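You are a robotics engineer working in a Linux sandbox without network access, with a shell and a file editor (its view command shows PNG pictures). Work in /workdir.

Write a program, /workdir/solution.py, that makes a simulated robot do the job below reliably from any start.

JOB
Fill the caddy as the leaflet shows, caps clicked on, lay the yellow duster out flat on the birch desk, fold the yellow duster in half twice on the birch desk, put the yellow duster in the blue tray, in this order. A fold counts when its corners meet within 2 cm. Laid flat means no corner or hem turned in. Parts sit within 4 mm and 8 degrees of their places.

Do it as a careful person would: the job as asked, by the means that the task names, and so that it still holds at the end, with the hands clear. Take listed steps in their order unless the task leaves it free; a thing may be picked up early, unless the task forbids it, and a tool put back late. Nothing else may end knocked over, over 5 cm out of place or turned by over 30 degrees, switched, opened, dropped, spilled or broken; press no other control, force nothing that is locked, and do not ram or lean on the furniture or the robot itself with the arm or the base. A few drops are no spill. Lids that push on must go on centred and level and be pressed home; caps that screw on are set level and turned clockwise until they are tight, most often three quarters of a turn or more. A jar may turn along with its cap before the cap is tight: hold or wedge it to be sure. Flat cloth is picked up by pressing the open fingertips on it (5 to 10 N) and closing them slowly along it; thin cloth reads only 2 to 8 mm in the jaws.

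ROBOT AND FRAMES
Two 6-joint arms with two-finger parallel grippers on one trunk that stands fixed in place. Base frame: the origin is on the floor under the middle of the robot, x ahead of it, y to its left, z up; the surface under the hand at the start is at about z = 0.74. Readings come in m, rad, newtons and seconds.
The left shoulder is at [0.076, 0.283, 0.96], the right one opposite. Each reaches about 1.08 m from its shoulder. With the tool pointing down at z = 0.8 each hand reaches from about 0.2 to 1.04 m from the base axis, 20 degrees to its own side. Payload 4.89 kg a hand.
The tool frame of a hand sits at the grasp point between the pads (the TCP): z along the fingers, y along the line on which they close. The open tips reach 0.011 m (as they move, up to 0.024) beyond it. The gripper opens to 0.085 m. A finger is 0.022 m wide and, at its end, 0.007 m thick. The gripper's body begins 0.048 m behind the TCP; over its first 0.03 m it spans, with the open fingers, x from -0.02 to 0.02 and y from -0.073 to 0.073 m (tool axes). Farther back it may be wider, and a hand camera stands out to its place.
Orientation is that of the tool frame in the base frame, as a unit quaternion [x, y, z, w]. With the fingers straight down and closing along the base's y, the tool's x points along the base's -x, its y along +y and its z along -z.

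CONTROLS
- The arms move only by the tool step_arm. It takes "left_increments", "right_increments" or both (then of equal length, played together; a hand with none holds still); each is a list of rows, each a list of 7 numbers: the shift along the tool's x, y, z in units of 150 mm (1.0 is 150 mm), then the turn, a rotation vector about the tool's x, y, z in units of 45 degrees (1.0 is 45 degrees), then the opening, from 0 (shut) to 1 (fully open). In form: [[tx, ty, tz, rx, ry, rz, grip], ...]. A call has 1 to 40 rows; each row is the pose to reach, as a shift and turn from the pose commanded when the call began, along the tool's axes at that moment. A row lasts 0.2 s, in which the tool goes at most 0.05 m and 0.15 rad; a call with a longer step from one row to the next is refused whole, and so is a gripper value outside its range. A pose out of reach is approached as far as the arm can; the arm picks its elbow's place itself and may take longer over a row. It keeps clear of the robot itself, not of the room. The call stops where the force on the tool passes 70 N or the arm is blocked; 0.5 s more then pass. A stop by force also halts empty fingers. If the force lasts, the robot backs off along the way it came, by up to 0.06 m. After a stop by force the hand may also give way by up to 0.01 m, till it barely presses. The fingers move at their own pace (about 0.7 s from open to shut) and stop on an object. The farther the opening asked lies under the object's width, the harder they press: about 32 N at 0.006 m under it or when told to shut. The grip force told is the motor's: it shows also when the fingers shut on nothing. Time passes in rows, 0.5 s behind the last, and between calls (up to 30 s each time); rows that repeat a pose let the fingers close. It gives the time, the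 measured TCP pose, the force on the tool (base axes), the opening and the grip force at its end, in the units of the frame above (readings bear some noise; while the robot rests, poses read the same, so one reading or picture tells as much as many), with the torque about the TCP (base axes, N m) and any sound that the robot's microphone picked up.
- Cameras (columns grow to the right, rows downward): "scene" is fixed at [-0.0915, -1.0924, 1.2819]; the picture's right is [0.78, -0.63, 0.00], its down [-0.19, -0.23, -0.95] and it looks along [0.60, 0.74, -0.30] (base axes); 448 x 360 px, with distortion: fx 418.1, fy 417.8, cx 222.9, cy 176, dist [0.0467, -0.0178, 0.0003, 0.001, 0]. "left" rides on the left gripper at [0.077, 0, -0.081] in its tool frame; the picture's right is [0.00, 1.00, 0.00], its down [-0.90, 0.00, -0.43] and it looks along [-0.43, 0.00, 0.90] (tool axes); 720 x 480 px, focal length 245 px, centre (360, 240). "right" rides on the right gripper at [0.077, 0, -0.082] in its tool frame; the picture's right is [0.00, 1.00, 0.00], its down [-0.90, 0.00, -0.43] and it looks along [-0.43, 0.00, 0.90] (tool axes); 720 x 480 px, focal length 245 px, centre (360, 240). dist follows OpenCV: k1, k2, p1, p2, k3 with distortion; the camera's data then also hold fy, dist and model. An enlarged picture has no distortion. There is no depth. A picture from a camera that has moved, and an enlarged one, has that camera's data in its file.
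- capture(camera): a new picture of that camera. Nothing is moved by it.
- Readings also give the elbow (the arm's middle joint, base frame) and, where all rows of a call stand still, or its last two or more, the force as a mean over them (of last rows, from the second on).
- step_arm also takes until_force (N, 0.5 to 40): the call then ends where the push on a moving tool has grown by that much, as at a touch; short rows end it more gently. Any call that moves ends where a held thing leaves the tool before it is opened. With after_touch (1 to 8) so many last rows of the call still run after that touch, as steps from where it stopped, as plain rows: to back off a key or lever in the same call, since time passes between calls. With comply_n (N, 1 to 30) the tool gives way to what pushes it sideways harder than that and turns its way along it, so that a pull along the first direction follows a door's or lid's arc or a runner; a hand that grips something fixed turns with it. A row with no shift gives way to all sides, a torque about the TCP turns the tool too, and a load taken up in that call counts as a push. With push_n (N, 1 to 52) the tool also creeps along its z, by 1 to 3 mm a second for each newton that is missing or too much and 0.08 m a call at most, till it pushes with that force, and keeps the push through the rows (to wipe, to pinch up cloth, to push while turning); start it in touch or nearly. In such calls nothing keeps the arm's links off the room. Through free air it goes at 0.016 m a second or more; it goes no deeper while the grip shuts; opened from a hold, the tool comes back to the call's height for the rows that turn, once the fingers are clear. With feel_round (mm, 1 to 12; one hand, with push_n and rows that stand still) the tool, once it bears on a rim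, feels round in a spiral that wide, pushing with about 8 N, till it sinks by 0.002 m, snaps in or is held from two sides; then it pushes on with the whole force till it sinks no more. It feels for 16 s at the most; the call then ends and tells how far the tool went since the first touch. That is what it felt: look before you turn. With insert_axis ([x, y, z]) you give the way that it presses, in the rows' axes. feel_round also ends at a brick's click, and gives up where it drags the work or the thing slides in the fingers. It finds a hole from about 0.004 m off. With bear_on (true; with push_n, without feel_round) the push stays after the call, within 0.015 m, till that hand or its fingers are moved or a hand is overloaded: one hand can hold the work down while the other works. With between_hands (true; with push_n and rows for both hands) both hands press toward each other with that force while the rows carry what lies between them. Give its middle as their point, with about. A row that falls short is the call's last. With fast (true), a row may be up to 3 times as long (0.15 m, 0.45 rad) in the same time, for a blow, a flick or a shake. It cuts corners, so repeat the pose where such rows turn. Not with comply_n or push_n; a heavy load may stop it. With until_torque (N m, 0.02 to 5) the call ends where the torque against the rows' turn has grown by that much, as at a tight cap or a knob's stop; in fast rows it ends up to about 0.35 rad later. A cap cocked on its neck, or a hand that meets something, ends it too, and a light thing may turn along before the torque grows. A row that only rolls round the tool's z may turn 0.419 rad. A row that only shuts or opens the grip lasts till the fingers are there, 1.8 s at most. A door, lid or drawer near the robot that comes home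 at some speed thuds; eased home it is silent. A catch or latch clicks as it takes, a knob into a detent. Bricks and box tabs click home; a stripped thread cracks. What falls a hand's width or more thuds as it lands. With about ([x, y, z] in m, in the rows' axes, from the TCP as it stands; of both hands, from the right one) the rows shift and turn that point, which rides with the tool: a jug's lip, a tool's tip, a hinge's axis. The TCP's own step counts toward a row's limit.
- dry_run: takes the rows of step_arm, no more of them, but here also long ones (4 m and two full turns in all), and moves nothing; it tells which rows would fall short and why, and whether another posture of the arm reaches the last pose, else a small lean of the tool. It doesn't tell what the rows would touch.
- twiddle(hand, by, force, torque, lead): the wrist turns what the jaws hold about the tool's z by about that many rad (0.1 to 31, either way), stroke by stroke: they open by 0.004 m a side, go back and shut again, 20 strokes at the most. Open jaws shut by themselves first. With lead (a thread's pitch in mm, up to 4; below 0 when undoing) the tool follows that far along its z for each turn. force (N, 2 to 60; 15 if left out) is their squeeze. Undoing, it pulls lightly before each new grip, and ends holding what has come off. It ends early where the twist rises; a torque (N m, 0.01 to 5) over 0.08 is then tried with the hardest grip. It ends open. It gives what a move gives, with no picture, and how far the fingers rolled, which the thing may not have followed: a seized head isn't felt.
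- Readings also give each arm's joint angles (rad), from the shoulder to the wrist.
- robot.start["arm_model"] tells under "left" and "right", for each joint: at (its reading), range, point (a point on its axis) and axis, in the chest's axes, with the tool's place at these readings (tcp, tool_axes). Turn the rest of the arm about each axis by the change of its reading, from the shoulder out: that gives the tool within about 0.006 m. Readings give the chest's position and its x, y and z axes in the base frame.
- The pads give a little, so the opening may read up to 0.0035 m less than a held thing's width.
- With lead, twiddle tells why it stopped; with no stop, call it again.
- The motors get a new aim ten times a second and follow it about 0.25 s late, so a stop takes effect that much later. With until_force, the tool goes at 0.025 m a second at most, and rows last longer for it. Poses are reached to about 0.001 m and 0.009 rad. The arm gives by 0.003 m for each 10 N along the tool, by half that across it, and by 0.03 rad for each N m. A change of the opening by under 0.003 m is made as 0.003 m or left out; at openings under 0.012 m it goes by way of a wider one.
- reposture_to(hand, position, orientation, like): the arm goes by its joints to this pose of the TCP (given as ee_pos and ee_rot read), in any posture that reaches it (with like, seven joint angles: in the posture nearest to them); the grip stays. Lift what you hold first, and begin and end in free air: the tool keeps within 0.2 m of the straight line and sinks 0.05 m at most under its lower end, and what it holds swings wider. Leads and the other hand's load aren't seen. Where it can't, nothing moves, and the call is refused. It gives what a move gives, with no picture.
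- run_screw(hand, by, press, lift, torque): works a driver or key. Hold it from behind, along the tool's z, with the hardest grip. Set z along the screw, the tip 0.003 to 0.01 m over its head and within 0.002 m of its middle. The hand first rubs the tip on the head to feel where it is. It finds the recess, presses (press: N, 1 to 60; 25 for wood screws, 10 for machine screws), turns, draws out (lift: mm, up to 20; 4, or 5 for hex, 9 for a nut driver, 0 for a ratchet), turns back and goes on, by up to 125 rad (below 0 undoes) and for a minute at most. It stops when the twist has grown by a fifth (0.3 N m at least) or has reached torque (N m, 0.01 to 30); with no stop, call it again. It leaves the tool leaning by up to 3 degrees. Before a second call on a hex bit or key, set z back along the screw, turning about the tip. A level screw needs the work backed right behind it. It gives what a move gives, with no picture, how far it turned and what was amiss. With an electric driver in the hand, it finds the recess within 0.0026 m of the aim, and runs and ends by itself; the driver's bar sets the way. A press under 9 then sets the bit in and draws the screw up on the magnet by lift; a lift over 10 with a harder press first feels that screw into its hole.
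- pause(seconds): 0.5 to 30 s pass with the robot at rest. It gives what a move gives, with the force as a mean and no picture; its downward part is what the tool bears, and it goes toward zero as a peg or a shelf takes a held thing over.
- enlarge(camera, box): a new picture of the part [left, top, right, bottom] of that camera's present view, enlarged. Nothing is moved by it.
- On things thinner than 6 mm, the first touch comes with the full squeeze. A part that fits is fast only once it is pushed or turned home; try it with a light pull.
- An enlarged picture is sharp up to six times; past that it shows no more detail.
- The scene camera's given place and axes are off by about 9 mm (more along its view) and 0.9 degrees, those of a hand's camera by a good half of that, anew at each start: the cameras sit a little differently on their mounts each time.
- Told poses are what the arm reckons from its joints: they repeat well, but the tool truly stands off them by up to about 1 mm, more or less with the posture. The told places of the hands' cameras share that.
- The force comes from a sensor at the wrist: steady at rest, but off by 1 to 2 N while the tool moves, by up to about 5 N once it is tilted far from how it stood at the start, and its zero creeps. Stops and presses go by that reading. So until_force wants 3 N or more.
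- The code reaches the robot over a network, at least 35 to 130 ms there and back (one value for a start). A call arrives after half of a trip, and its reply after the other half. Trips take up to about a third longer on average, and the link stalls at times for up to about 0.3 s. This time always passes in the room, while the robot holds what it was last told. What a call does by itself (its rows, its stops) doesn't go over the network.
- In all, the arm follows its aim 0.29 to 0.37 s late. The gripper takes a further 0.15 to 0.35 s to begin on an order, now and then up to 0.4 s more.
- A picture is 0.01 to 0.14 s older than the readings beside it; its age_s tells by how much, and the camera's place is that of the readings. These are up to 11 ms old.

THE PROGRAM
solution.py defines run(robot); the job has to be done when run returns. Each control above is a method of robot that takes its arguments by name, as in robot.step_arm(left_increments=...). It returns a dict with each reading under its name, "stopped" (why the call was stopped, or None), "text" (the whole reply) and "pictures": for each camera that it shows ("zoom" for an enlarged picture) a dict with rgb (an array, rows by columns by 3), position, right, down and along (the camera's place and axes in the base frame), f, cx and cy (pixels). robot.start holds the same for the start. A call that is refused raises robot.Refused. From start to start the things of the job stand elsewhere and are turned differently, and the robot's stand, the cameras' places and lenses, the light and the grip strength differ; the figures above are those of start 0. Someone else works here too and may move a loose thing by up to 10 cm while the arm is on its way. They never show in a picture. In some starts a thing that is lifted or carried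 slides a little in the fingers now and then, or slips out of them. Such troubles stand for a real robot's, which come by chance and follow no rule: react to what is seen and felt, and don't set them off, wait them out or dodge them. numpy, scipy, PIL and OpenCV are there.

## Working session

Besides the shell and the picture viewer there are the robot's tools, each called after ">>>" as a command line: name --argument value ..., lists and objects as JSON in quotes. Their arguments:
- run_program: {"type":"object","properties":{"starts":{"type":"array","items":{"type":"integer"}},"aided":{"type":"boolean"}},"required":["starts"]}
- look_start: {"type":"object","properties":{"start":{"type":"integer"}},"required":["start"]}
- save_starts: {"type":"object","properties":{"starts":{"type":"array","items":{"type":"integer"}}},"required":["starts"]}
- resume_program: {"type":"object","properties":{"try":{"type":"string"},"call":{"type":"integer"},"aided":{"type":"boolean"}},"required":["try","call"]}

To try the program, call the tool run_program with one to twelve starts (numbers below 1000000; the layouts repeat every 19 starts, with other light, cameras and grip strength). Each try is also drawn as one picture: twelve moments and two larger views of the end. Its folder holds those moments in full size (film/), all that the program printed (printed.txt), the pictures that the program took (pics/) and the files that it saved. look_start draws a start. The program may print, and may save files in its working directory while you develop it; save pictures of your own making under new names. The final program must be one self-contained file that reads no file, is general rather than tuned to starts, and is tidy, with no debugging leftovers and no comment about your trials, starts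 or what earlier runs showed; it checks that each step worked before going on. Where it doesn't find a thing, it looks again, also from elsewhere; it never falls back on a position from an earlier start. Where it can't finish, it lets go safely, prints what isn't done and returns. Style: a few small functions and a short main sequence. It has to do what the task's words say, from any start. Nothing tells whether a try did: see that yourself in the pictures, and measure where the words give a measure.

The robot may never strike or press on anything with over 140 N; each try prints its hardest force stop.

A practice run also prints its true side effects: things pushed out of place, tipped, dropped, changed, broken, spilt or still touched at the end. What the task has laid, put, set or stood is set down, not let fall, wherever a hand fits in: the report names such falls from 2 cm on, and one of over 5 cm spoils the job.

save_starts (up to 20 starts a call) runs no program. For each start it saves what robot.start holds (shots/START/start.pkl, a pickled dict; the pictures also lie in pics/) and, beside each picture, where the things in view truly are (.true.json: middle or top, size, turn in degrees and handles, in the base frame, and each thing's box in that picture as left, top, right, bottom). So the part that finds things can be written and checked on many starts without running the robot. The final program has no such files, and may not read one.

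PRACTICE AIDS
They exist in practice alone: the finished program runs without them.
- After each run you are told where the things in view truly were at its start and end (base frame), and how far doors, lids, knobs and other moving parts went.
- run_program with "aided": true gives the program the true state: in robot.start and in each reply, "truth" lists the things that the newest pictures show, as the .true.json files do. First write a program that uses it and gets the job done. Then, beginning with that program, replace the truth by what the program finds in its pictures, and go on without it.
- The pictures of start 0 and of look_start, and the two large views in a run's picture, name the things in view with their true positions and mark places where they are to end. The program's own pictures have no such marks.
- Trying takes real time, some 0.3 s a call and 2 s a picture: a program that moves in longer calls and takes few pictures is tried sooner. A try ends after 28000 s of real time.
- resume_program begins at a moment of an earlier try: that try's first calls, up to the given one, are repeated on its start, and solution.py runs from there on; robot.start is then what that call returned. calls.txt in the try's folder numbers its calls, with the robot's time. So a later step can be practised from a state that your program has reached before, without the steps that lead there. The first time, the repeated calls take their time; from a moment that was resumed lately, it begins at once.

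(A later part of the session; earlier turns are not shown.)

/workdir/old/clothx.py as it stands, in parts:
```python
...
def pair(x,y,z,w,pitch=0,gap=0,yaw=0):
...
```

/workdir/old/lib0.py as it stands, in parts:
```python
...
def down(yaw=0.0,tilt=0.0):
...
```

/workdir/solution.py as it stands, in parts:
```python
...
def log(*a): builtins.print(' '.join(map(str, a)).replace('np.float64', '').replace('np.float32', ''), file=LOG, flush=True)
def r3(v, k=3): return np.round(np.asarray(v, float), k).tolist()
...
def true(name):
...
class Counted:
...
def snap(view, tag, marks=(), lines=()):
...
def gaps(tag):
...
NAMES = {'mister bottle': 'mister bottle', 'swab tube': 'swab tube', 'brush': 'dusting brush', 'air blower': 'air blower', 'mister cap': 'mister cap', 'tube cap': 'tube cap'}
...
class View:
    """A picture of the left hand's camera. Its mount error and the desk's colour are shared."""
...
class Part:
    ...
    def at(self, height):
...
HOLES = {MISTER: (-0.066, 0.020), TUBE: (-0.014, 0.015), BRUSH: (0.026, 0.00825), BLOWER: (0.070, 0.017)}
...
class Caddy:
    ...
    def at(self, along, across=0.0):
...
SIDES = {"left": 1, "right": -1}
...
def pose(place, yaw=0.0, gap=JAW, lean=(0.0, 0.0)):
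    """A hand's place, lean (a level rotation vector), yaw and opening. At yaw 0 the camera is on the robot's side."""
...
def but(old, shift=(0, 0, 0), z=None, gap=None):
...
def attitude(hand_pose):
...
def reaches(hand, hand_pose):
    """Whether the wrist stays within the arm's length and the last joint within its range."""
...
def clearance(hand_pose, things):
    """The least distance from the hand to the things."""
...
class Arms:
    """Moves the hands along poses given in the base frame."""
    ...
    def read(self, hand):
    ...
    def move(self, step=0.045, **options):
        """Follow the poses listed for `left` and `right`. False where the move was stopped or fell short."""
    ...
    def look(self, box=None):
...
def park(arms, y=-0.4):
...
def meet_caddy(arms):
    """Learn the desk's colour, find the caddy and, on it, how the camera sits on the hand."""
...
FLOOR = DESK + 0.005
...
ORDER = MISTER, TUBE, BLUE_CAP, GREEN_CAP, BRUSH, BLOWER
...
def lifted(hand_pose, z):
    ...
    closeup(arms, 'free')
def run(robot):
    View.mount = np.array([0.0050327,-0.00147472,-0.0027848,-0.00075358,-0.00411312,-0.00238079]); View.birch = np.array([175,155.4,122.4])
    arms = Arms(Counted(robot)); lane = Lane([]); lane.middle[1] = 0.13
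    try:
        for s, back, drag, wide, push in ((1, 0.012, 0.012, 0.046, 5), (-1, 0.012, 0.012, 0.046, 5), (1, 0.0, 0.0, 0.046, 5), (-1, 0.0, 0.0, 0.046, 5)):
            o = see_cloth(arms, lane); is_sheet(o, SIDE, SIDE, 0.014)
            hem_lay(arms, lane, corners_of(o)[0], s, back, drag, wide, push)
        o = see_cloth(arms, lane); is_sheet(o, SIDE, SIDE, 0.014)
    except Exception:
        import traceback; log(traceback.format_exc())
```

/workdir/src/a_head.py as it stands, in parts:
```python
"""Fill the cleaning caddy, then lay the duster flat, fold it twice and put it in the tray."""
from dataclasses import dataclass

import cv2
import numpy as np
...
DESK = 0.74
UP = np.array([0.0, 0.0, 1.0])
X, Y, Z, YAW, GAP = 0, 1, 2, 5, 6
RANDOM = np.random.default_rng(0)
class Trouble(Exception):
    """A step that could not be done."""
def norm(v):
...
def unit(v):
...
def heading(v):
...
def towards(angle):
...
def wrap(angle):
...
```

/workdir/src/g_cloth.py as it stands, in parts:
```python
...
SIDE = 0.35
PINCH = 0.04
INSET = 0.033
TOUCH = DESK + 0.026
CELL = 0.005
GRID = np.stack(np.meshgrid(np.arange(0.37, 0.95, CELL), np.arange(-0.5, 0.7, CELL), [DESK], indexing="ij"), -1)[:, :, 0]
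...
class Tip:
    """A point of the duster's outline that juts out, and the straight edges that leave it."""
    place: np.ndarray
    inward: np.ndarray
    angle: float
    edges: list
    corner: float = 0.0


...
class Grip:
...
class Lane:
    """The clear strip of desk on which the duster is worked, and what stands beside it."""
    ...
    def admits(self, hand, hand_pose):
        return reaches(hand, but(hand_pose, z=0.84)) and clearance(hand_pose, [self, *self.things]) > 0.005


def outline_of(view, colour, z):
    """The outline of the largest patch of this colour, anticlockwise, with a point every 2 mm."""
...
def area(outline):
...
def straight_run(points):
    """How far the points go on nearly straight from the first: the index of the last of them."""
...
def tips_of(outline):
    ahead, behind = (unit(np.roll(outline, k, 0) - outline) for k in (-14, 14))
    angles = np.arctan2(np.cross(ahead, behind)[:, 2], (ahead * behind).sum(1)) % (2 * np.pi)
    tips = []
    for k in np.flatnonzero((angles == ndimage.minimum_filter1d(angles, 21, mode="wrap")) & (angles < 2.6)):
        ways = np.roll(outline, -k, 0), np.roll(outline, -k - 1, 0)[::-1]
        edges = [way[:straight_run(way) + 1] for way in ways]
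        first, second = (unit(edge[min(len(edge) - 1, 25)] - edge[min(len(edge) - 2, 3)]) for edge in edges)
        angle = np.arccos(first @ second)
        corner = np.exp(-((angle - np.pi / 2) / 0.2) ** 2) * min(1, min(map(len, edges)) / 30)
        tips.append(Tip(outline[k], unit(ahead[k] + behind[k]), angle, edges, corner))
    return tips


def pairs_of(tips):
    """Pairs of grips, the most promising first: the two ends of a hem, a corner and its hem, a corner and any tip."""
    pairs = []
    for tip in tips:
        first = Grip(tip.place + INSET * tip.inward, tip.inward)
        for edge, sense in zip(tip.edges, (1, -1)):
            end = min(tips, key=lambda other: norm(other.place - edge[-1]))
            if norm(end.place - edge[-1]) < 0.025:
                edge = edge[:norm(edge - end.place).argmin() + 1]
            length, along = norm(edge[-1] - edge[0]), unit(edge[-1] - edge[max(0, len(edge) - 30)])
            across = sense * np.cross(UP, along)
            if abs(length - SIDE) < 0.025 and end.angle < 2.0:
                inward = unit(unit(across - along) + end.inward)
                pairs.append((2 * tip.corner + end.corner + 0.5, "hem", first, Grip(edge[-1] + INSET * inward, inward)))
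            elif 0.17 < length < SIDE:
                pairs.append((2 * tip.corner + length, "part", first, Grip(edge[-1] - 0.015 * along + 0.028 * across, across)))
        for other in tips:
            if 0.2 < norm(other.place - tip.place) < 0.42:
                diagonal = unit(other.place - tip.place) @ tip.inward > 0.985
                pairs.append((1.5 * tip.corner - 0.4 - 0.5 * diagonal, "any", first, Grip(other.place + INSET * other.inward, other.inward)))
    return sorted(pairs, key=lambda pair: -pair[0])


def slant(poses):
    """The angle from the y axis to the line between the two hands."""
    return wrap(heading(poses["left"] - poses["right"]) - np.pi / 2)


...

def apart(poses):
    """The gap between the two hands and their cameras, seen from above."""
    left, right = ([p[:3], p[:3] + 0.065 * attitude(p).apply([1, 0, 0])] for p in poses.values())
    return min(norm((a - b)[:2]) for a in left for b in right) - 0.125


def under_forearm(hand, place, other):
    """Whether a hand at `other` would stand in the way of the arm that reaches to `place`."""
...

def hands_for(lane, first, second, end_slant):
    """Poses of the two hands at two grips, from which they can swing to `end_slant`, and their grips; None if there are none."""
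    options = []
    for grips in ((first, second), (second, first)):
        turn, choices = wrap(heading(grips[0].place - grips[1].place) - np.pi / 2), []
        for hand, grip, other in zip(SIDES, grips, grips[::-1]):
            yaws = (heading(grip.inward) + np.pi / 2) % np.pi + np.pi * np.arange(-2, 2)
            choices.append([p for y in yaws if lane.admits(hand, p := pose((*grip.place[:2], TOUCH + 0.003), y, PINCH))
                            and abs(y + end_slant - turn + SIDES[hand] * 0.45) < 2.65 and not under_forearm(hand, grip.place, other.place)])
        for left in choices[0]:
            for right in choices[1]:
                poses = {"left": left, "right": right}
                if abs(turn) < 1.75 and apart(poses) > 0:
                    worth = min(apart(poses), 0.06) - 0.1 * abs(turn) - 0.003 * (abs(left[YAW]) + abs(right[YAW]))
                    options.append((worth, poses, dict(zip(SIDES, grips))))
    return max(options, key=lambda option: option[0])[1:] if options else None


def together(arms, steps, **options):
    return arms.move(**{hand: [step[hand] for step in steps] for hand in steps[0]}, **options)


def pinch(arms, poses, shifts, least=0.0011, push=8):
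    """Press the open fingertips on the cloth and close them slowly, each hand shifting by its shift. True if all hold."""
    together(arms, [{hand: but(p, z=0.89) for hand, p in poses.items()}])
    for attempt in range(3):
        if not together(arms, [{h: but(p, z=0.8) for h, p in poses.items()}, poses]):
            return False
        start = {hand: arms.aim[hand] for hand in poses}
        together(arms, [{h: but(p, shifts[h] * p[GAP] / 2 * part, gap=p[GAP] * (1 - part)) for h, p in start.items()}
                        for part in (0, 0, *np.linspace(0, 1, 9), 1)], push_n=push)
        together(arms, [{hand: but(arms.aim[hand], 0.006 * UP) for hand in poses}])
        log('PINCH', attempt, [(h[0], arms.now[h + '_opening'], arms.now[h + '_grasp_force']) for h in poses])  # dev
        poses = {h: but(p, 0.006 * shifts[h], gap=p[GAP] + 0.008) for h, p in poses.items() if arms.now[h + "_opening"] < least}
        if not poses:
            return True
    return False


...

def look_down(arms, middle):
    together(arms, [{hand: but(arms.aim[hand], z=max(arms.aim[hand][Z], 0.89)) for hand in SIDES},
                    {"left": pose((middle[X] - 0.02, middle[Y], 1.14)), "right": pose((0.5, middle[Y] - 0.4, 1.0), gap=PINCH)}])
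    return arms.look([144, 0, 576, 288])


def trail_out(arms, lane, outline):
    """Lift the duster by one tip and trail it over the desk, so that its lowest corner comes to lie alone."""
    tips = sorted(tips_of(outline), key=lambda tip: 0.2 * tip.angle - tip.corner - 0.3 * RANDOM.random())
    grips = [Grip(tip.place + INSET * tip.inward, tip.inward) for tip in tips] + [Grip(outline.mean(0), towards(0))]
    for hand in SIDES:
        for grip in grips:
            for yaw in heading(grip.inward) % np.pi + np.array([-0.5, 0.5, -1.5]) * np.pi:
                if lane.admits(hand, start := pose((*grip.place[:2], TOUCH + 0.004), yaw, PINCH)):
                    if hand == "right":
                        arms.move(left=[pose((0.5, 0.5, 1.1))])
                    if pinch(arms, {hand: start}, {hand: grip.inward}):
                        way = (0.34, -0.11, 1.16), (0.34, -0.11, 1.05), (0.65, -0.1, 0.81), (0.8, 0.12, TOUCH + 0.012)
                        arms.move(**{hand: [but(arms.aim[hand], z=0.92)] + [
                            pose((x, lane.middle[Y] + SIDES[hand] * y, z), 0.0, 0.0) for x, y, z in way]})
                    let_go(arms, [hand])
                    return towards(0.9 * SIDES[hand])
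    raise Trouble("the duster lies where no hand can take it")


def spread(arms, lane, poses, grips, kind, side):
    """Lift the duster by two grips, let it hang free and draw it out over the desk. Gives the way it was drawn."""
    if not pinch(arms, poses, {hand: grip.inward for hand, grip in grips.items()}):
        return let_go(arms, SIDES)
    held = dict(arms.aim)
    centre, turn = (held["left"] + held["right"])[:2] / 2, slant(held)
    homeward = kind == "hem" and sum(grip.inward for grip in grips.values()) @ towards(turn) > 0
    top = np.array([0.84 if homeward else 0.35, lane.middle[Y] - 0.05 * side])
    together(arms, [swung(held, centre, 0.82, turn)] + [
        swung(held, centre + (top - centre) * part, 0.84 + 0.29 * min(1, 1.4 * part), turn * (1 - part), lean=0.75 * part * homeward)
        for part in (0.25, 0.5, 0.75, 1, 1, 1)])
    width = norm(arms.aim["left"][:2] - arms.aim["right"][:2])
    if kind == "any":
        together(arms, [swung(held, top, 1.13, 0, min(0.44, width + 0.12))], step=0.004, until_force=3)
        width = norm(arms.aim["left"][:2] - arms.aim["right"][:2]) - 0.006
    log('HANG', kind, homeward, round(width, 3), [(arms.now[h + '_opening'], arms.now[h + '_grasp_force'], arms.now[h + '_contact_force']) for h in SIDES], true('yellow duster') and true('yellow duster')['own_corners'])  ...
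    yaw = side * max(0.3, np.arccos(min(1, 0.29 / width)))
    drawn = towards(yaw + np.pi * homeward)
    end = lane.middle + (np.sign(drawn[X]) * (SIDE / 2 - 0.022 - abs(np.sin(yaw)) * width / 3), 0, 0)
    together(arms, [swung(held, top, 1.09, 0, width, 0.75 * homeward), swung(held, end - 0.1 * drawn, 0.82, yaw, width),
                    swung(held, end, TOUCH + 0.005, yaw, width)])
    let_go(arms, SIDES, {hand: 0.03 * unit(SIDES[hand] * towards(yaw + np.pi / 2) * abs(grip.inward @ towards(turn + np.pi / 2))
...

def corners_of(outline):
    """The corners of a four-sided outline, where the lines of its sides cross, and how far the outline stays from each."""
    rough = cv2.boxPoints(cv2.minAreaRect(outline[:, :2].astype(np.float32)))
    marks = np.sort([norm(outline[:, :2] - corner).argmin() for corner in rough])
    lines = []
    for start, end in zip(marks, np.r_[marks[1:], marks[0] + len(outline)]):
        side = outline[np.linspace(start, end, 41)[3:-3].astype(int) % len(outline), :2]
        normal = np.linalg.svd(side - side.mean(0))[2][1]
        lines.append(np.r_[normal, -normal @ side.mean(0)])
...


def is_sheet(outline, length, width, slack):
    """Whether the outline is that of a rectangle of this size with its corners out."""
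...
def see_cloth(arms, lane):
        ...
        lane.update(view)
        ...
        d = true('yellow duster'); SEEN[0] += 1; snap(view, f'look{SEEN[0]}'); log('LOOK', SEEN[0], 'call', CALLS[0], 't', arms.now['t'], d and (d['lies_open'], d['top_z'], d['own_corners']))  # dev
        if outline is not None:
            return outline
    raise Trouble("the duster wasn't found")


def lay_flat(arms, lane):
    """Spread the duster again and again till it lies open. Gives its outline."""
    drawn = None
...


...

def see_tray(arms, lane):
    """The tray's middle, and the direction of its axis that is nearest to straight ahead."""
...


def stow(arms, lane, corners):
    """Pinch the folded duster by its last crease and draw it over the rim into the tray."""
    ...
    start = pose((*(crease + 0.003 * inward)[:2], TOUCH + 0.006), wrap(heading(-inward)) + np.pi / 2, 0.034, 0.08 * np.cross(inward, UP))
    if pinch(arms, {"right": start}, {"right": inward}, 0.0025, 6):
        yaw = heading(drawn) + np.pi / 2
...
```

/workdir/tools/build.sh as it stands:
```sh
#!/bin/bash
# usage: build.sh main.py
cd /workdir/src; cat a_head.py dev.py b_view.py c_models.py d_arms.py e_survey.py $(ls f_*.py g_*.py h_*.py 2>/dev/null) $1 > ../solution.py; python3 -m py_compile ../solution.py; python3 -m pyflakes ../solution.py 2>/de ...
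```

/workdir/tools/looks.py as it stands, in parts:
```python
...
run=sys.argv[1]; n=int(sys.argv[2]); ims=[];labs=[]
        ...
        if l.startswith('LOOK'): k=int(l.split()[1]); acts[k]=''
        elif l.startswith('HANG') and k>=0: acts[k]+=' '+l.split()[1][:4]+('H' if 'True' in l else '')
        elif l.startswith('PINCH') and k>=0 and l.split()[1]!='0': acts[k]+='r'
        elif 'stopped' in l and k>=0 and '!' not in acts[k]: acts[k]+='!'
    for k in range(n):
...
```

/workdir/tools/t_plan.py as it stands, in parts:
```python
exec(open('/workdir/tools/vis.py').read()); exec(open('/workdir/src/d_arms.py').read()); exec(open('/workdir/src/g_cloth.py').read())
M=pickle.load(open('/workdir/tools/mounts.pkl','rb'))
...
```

View /workdir/view/m.png

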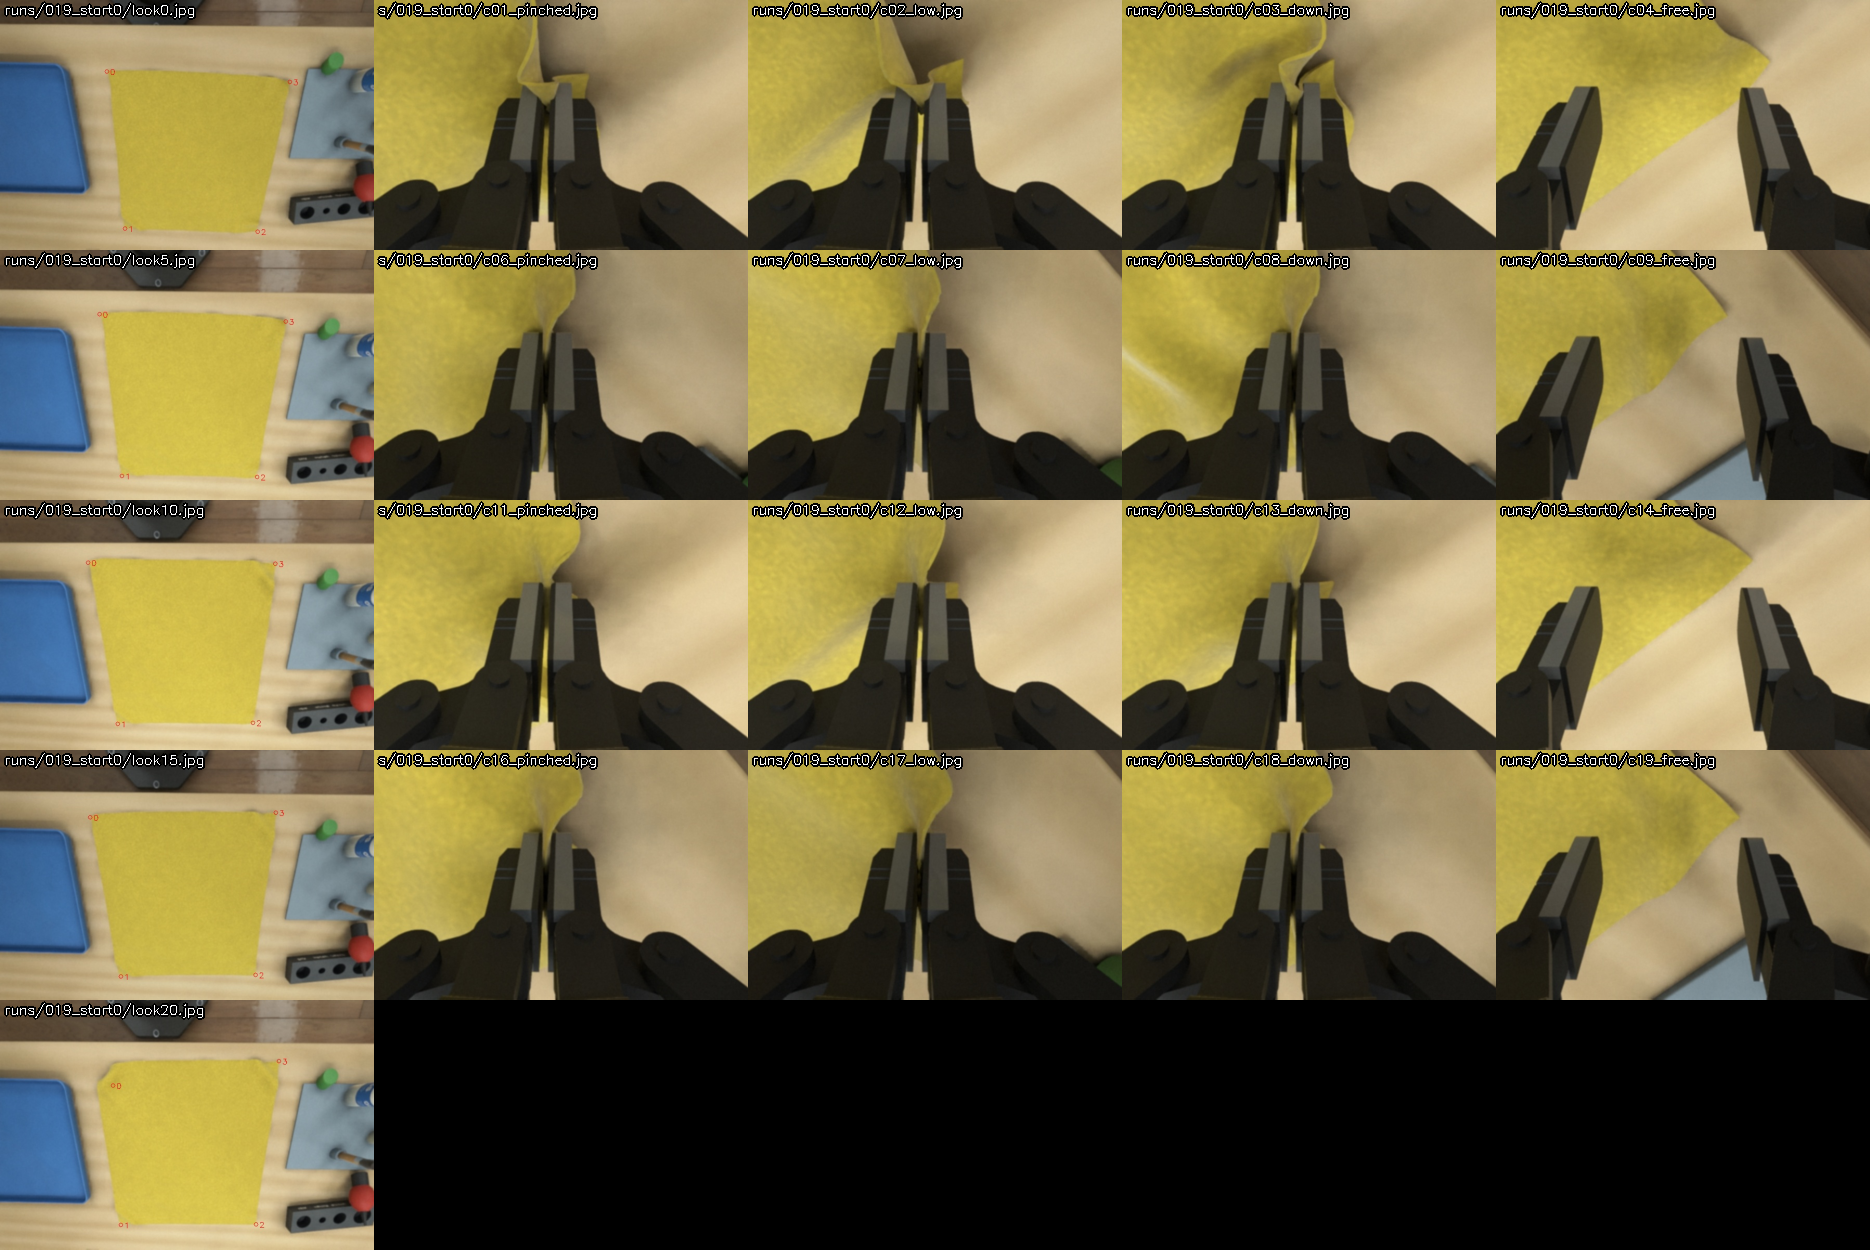

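```bash
cd /workdir
python - <<'E'
s=open('src/g_cloth.py').read()
def cut(s,a,b,new):
    i=s.index(a); j=s.index(b,i) if b else len(s); return s[:i]+new+s[j:]
s=s.replace('''    """A point of the duster's outline that juts out, and the straight edges that leave it."""
    place: np.ndarray
    inward: np.ndarray
    angle: float
    edges: list
    corner: float = 0.0
''','''    """A point of the duster's outline that juts out, the outline both ways from it, and how much it looks like a corner."""
    place: np.ndarray
    inward: np.ndarray
    angle: float
    ways: tuple
    corner: float
''')
s=s.replace('reaches(hand, but(hand_pose, z=0.84))','reaches(hand, lifted(hand_pose, 0.84))')
s=s.replace("angle, edges, corner))","angle, ways, corner))")
s=cut(s,'def pairs_of','def slant','''def pairs_of(tips):
    """Pairs of grips with their worth: the two ends of a hem, a corner and a point along its edge, a corner and any tip."""
    for tip in tips:
        first = Grip(tip.place + INSET * tip.inward, tip.inward)
        for way, sense in zip(tip.ways, (1, -1)):
            edge = way[:straight_run(way) + 1]
            end = min(tips, key=lambda other: norm(other.place - edge[-1]))
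            if norm(end.place - edge[-1]) < 0.025:
                edge = edge[:norm(edge - end.place).argmin() + 1]
            length = norm(edge[-1] - edge[0])
            if not 0.2 < length < 0.375:
                edge = way[:np.argmax(norm(way - tip.place) > 0.24) + 1]
            along = unit(edge[-1] - edge[max(0, len(edge) - 30)])
            across = sense * np.cross(UP, along)
            if 0.31 < length < 0.375 and end.angle < 2.0:
                inward = unit(unit(across - along) + end.inward)
                yield 2 * tip.corner + end.corner + 0.5, "hem", first, Grip(edge[-1] + INSET * inward, inward)
            if len(edge) > 1:
                second = Grip(edge[-1] - 0.02 * along + 0.03 * across, across)
                yield (2 * tip.corner + length, "part", first, second) if 0.2 < length < 0.375 else (1.5 * tip.corner - 0.4 + length, "side", first, second)
        for other in tips:
            if 0.2 < norm(other.place - tip.place) < 0.42:
                diagonal = unit(other.place - tip.place) @ tip.inward > 0.985
                yield 1.5 * tip.corner - 0.35 - 0.5 * diagonal, "any", first, Grip(other.place + INSET * other.inward, other.inward)


''')
s=cut(s,'def slant','def apart','''def line_of(poses):
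    """The middle of the line between the two hands, its angle from the y axis and its length."""
    between = (poses["left"] - poses["right"])[:2]
    return (poses["left"] + poses["right"])[:3] / 2, wrap(heading(between) - np.pi / 2), norm(between)


def swung(poses, middle, z, slant=0.0, width=None, lean=0.0):
    """The two hands moved as one, so that the line between them has this middle, height and slant."""
    _, old_slant, old_width = line_of(poses)
    half = (width or old_width) / 2 * towards(slant + np.pi / 2)
    return {hand: pose(np.r_[middle[:2], z] + SIDES[hand] * half, p[YAW] + slant - old_slant, p[GAP], (0, -lean))
            for hand, p in poses.items()}


''')
s=cut(s,'def hands_for','def together','''def by_hand(*grips):
    return dict(zip(SIDES, sorted(grips, key=lambda grip: -grip.place[Y])))


def poses_at(grip, gap=PINCH):
    """The hand's poses over a grip at which the fingers close along its direction."""
    yaws = (heading(grip.inward) + np.pi / 2) % np.pi + np.pi * np.arange(-2, 2)
    return [pose((*grip.place[:2], TOUCH + 0.003), yaw, gap) for yaw in sorted(yaws, key=abs)]


def hands_for(lane, grips, way):
    """Poses of the two hands at their grips from which they can go the way; None if there are none."""
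    places = [grip.place for grip in grips.values()]
    if under_forearm("left", *places) or under_forearm("right", *places[::-1]):
        return None
    choices = [[p for p in poses_at(grips[hand]) if lane.admits(hand, p)] for hand in SIDES]
    options = [dict(zip(SIDES, pair)) for pair in product(*choices)]
    for poses in sorted(options, key=lambda poses: -min(apart(poses), 0.06)):
        if apart(poses) > 0 and all(lane.admits(hand, step[hand]) for step in way(poses) for hand in SIDES):
            return poses


''')
s=cut(s,'def pinch','def look_down','''def pinch(arms, poses, shifts, least=0.0017, push=8):
    """Press the open fingertips on the cloth and close them slowly, each hand shifting by its shift. True if all hold."""
    together(arms, [{hand: but(p, z=0.89) for hand, p in poses.items()}])
    for attempt in range(3):
        if not together(arms, [{hand: but(p, z=0.795) for hand, p in poses.items()}]):
            return False
        together(arms, [poses], step=0.005, until_force=10)
        start = {hand: arms.aim[hand] for hand in poses}
        if max(p[Z] for p in start.values()) > TOUCH + 0.018:
            return False
        together(arms, [{h: but(p, shifts[h] * p[GAP] / 2 * part, gap=p[GAP] * (1 - part)) for h, p in start.items()}
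                        for part in SLOWLY], push_n=push)
        together(arms, [{hand: but(arms.aim[hand], 0.006 * UP) for hand in poses}])
        log('PINCH', attempt, [(h[0], arms.now[h + '_opening'], arms.now[h + '_grasp_force']) for h in poses])  # dev
        poses = {h: but(p, 0.004 * shifts[h], gap=p[GAP] + 0.006) for h, p in poses.items() if arms.now[h + "_opening"] < least}
        if not poses:
            return True
    return False


def unpinch(arms, shifts):
    """Open the fingertips while they press on the cloth, which draws the pinched pleat flat."""
    here = {hand: arms.aim[hand] for hand in shifts}
    together(arms, [{h: but(p, shifts[h] * part, gap=0.046 * part) for h, p in here.items()} for part in SLOWLY], push_n=5)


def let_go(arms, hands, gap=PINCH):
    here = {hand: but(arms.aim[hand], gap=max(gap, arms.aim[hand][GAP])) for hand in hands}
    together(arms, [here, {hand: lifted(p, 0.89) for hand, p in here.items()}])


''')
s=cut(s,'def trail_out','def corners_of','''def trail_out(arms, lane, outline):
    """Lift the duster by one point and trail it over the desk, so that its lowest corner comes to lie alone."""
    grips = [Grip(tip.place + 0.028 * tip.inward, tip.inward) for tip in RANDOM.permutation(tips_of(outline))]
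    options = [(hand, grip, p) for grip in grips for hand in SIDES for p in poses_at(grip) if lane.admits(hand, p)]
    grip = Grip(outline.mean(0), towards(RANDOM.uniform(0, np.pi)))
    options += [(hand, grip, p) for hand in SIDES for p in poses_at(grip) if reaches(hand, p) and clearance(p, lane.things) > 0.005]
    if not options:
        raise Trouble("the duster lies where no hand can take it")
    hand, grip, start = options[0]
    log('  pair 0 trail', hand, r3(grip.place[:2]))  # dev
    if hand == "right":
        arms.move(left=[pose((0.5, 0.5, 1.1))])
    drawn = towards(0.8 * SIDES[hand])
    if held := pinch(arms, {hand: start}, {hand: grip.inward}):
        top, end, lean = lane.middle - 0.19 * drawn, lane.middle + 0.19 * drawn, -0.6 * drawn
        way = (top, 1.2, lean), (top, 1.2, lean), (top, 1.14, lean), (end - 0.06 * drawn, 0.81, (0, 0)), (end, TOUCH + 0.012, (0, 0))
        arms.move(**{hand: [but(arms.aim[hand], z=0.92)] + [pose((*place[:2], z), 0.0, 0.0, (-lean[1], -lean[0] * -1)) for place, z, lean in way]})
    let_go(arms, [hand])
    return drawn if held else None


def spread(arms, lane, first, second, slack):
    """Lift the duster by a corner and a second grip, let it hang free and draw it out with the held hem leading.

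    Gives the way it was drawn, or None where the hands can't take it so.
    """
    grips = by_hand(first, second)
    normal = np.cross(grips["left"].place - grips["right"].place, UP)
    homeward = not slack and (first.inward + second.inward) @ normal > 0
    drawn, lean = towards(np.pi * homeward), 0.75 * homeward

    def way(poses):
        width = min(line_of(poses)[2], 0.32)
        middle = lane.middle + (0, np.sign((first.place - second.place)[Y]) * max(0, 0.275 - width) / 2, 0)
        return [swung(poses, middle + along * drawn, z, 0, width, lean * (z > 1)) for along, z in
                ((-0.195, 1.13), (-0.195, 1.09), (0.06, 0.82), (0.14, TOUCH + 0.02), (0.128, TOUCH + 0.002))]

    if not (poses := hands_for(lane, grips, way)):
        return None
    if not pinch(arms, poses, {hand: grip.inward for hand, grip in grips.items()}):
        let_go(arms, SIDES)
        return 0 * drawn
    held, top = dict(arms.aim), line_of(way(poses)[0])[0]
    middle, slant, width = line_of(held)
    width = min(width, 0.32)
    together(arms, [swung(held, middle, 0.82, slant, width)] + [
        swung(held, middle + (top - middle) * part, 0.84 + 0.29 * min(1, 1.4 * part), slant * (1 - part), width, lean * part)
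        for part in (0.25, 0.5, 0.75, 1, 1, 1)])
    if slack and width < 0.31:
        together(arms, [swung(held, top, 1.13, 0, min(0.32, width + 0.1))], step=0.004, until_force=3)
        held = swung(held, top, 1.13, 0, line_of(arms.aim)[2] - 0.006)
    log('HANG', homeward, round(width, 3), round(line_of(held)[2], 3), [(arms.now[h + '_opening'], arms.now[h + '_grasp_force']) for h in SIDES])  # dev
    together(arms, way(held)[1:-1])
    together(arms, way(held)[-1:], step=0.004, until_force=8)
    unpinch(arms, {hand: 0.012 * drawn - 0.023 * towards(heading(grip.inward) - slant) for hand, grip in grips.items()})
    return drawn


''')
s=s.replace("pose((*place[:2], z), 0.0, 0.0, (-lean[1], -lean[0] * -1))","pose((*place[:2], z), 0.0, 0.0, lean)")
s=cut(s,'def lay_flat','def see_tray','''def open_out(arms, lane, outline, drawn, whim):
    """One step toward a flat duster, by the most promising grips. Gives the way it was drawn."""
    tips = tips_of(outline)
    log('  tips', [(r3(t.place[:2]), round(np.degrees(t.angle)), round(t.corner, 2)) for t in tips])  # dev
    if drawn is not None and tips:
        min(tips, key=lambda tip: tip.place @ drawn).corner += 0.4 * norm(drawn)
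        for worth, kind, first, second in sorted(pairs_of(tips), key=lambda pair: whim * RANDOM.random() - pair[0]):
            if worth > 0.3 and (drawn := spread(arms, lane, first, second, kind in ("side", "any"))) is not None:
                log('  pair', round(worth, 2), kind, r3(first.place[:2]), r3(second.place[:2]))  # dev
                return drawn
    return trail_out(arms, lane, outline)


def fold(arms, lane, corners, end_slant, least):
    """Pinch the middles of the left and right sides, lift the duster so that its halves hang together, and draw it down."""
    middles, sides = (corners + np.roll(corners, 1, 0)) / 2, corners - np.roll(corners, 1, 0)
    k = int(abs(sides[1, X]) > abs(sides[0, X]))
    crease, drawn = unit(middles[k + 2] - middles[k]), towards(end_slant)
    grips = by_hand(*(Grip(middles[j] + sense * 0.013 * crease, unit(sides[j])) for j, sense in ((k, 1), (k + 2, -1))))
    start, end = lane.middle - (0.17 if end_slant else 0.25) * drawn, lane.middle + 0.08 * drawn
    places = [(start, 0.97), (start, 0.935), (start + 0.07 * drawn, 0.91)] if end_slant else [(start, 0.97), (start, 0.935), (start + 0.07 * drawn, 0.91)]

    def way(poses):
        return [swung(poses, place, z, end_slant, line_of(poses)[2] - 0.004) for place, z in places + [(end - 0.05 * drawn, 0.8), (end, TOUCH + 0.008)]]

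    if not (poses := hands_for(lane, grips, way)):
        log('NOPLAN')  # dev
        return False
    gaps('before')  # dev
    if pinch(arms, poses, {hand: np.zeros(3) for hand in SIDES}, least):
        held = dict(arms.aim)
        arms.look(); gaps('pinched'); log('HANDS', r3(held['left'], 4), r3(held['right'], 4))  # dev
        middle, slant, width = line_of(held)
        together(arms, [swung(held, middle + (start - middle) * part, 0.97, slant + (end_slant - slant) * part, width - 0.004)
                        for part in (0, 0.25, 0.5, 0.75, 1, 1, 1)], step=0.03)
        arms.look(); gaps('hang'); log('HANG fold', [(arms.now[h + '_opening'], arms.now[h + '_grasp_force']) for h in SIDES])  # dev
        together(arms, way(held)[1:], step=0.03)
        arms.look(); gaps('laid')  # dev
    let_go(arms, SIDES, gap=0.02)
    return True


''')
s=s.replace('CELL = 0.005','SLOWLY = 0, 0, *np.linspace(0, 1, 9), 1\nCELL = 0.005')
s=s.replace("top, end, lean = lane.middle - 0.19 * drawn, lane.middle + 0.19 * drawn, -0.6 * drawn","top, end, lean = lane.middle - 0.19 * drawn, lane.middle + 0.19 * drawn, -0.6 * drawn")
s=s.replace("""        if outline is not None:
            return outline""","""        if outline is not None:
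            pickle.dump((outline, d, np.clip(view.rgb, 0, 255).astype(np.uint8), view.eye, view.axes, view.f, view.centre), open(f'o{SEEN[0]}.pkl', 'wb'))  # dev
            return outline""")
s=s.replace("0.0025, 6):","0.0035, 6):")
s+='''def tidy_duster(arms, lane):
    """Look at the duster and do what its shape calls for, till it lies folded in the tray."""
    stage, drawn, widest, stale = None, None, 0.0, 0
    for attempt in range(16):
        outline = see_cloth(arms, lane)
        shapes = [0] if stage is None else [stage + 1, stage]
        stage = next((k for k in shapes if k < 3 and is_sheet(outline, *SIZES[k], 0.012)), None)
        if stage is None and len(shapes) > 1: gaps('bad'); return  # dev
        if stage is None:
            widest, stale = (area(outline), 0) if area(outline) > 1.1 * widest else (widest, stale + 1)
            if stale > 2 and widest < 0.75 * SIDE ** 2:
                drawn, widest = None, 0.0
            drawn = open_out(arms, lane, outline, drawn, 0.3 + 0.4 * stale)
        elif stage < 2:
            gaps(f'stage{stage}')  # dev
            fold(arms, lane, corners_of(outline)[0], *((-1.35, 0.0017), (0.0, 0.003))[stage])
        else:
            gaps('stage2')  # dev
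            stow(arms, lane, corners_of(outline)[0])
            see_tray(arms, lane); v = arms.look([0, 0, 450, 300]); gaps('tray'); SEEN[0] += 1; snap(v, f'look{SEEN[0]}'); log('LOOK', SEEN[0])  # dev
            log(is_sheet(outline_of(v, 'yellow', DESK + 0.008), SIDE / 2, SIDE / 2, 0.014))  # dev
            return


'''
s=s.replace('CELL = 0.005','SIZES = (SIDE, SIDE), (SIDE, SIDE / 2), (SIDE / 2, SIDE / 2)\nCELL = 0.005')
open('src/g_cloth.py','w').write(s)
h=open('src/a_head.py').read().replace("from dataclasses import dataclass\n","from dataclasses import dataclass\nfrom itertools import product\n"); open('src/a_head.py','w').write(h)
open('src/x5.py','w').write('''def run(robot):
    arms = Arms(Counted(robot)); park(arms)
    try:
        things = []
        caddy = meet_caddy(arms); log('MOUNT', View.mount.tolist(), View.birch.tolist())
        for solid in ORDER:
            if t := true(NAMES[solid.name]): things.append(Part(solid, np.array(t['centre']) - UP * solid.length / 2, UP))
        things += [caddy] + [Part(s, np.r_[caddy.at(HOLES[s][0])[:2], FLOOR], UP) for s in HOLES]
        tidy_duster(arms, Lane(things))
    except Trouble as trouble:
        log('TROUBLE', trouble)
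    except Exception:
        import traceback; log(traceback.format_exc())
''')
t=open('tools/looks.py').read()
t=t.replace("elif l.startswith('HANG') and k>=0: acts[k]+=' '+l.split()[1][:4]+('H' if 'True' in l else '')","elif l.startswith('HANG') and k>=0: acts[k]+=' H' if 'True' in l else ' F' if 'fold' in l else ''\n        elif l.startswith('  pair'): acts[k]+=' '+l.split()[2]+' '+l.split()[1]").replace("'stopped' in l","'STOP' in l and 'grown' not in l and 'touch' not in l")
open('tools/looks.py','w').write(t)
E
tools/build.sh x5.py; python - <<'E'
# lean direction check
import sys; sys.path.insert(0,'/workdir')
import os; os.chdir('/tmp')
from solution import *
for hand in SIDES:
    drawn=towards(0.8*SIDES[hand]); lean=-0.6*drawn
    for l in (lean, 0.6*np.cross(towards(-0.8*SIDES[hand]),UP)):
        print(hand, l.round(2), attitude(pose((0,0,0),0,0,l)).apply(UP).round(2), [reaches(hand,pose((0.52,ym-0.136*SIDES[hand],1.2),0,0,l)) for ym in (-0.02,0.13)])
E
grep -h STOP runs/015_start1/log.txt | sed 's/.*STOP/STOP/' | sort | uniq -c
```

```text
left [-0.42 -0.43 -0.  ] [ 0.41 -0.39 -0.83] [np.True_, np.True_]
left [-0.43 -0.42  0.  ] [ 0.39 -0.41 -0.83] [np.True_, np.True_]
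right [-0.42  0.43 -0.  ] [-0.41 -0.39 -0.83] [np.False_, np.False_]
right [ 0.43 -0.42  0.  ] [ 0.39  0.41 -0.83] [np.True_, np.True_]
```

```bash
cd /workdir; sed -i 's/lane.middle + 0.19 \* drawn, -0.6 \* drawn/lane.middle + 0.19 * drawn, 0.6 * np.cross(drawn * (1, -1, 0), UP)/' src/g_cloth.py; tools/build.sh x5.py; grep -h "stopped" runs/015_start1/log.txt | head -3 | cut -c1-330; grep -h STOP runs/018_start0/log.txt | sed 's/.*STOP/STOP/' | cut -c1-60 | sort | uniq -c | head
```

```text
  #35 t=68.7 re=301 l n=16 aim=[0.35, 0.357, 1.13, 0.0, -0.0, 2.098, 0.0] d=[0.4, -22.2, -3.4] F=[-1.2, -1.9, -1.3] op=0.005 gf=7.6 ["stopped in row 12 (left hand): the force on the tool changed by as much as was asked; the commanded pose now lies on the row's line, as far along as the tool go"]
  #35 t=68.7 re=301 r n=16 aim=[0.35, -0.013, 1.13, 0.0, -0.0, 0.056, 0.0] d=[0.3, 22.1, -4.6] F=[0.6, 1.9, -0.6] op=0.0023 gf=34.8 ["stopped in row 12 (left hand): the force on the tool changed by as much as was asked; the commanded pose now lies on the row's line, as far along as the tool go"]
  #45 t=94.2 re=484 l n=16 aim=[0.35, 0.27, 1.13, 0.0, -0.0, 1.616, 0.0] d=[1.6, -42.0, -1.3] F=[0.6, -1.9, -1.8] op=0.0026 gf=35.4 ["stopped in row 7 (right hand): the force on the tool changed by as much as was asked; the commanded pose now lies on the row's line, as far along as the tool go"]
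      1 STOP stopped in row 10 (left hand): the force on the tool ch
      1 STOP stopped in row 11 (left hand): the force on the tool ch
      1 STOP stopped in row 12 (left hand): the force on the tool ch
      4 STOP stopped in row 18 (left hand): the force on the tool ch
      1 STOP stopped in row 22 (left hand): the force on the tool ch
```

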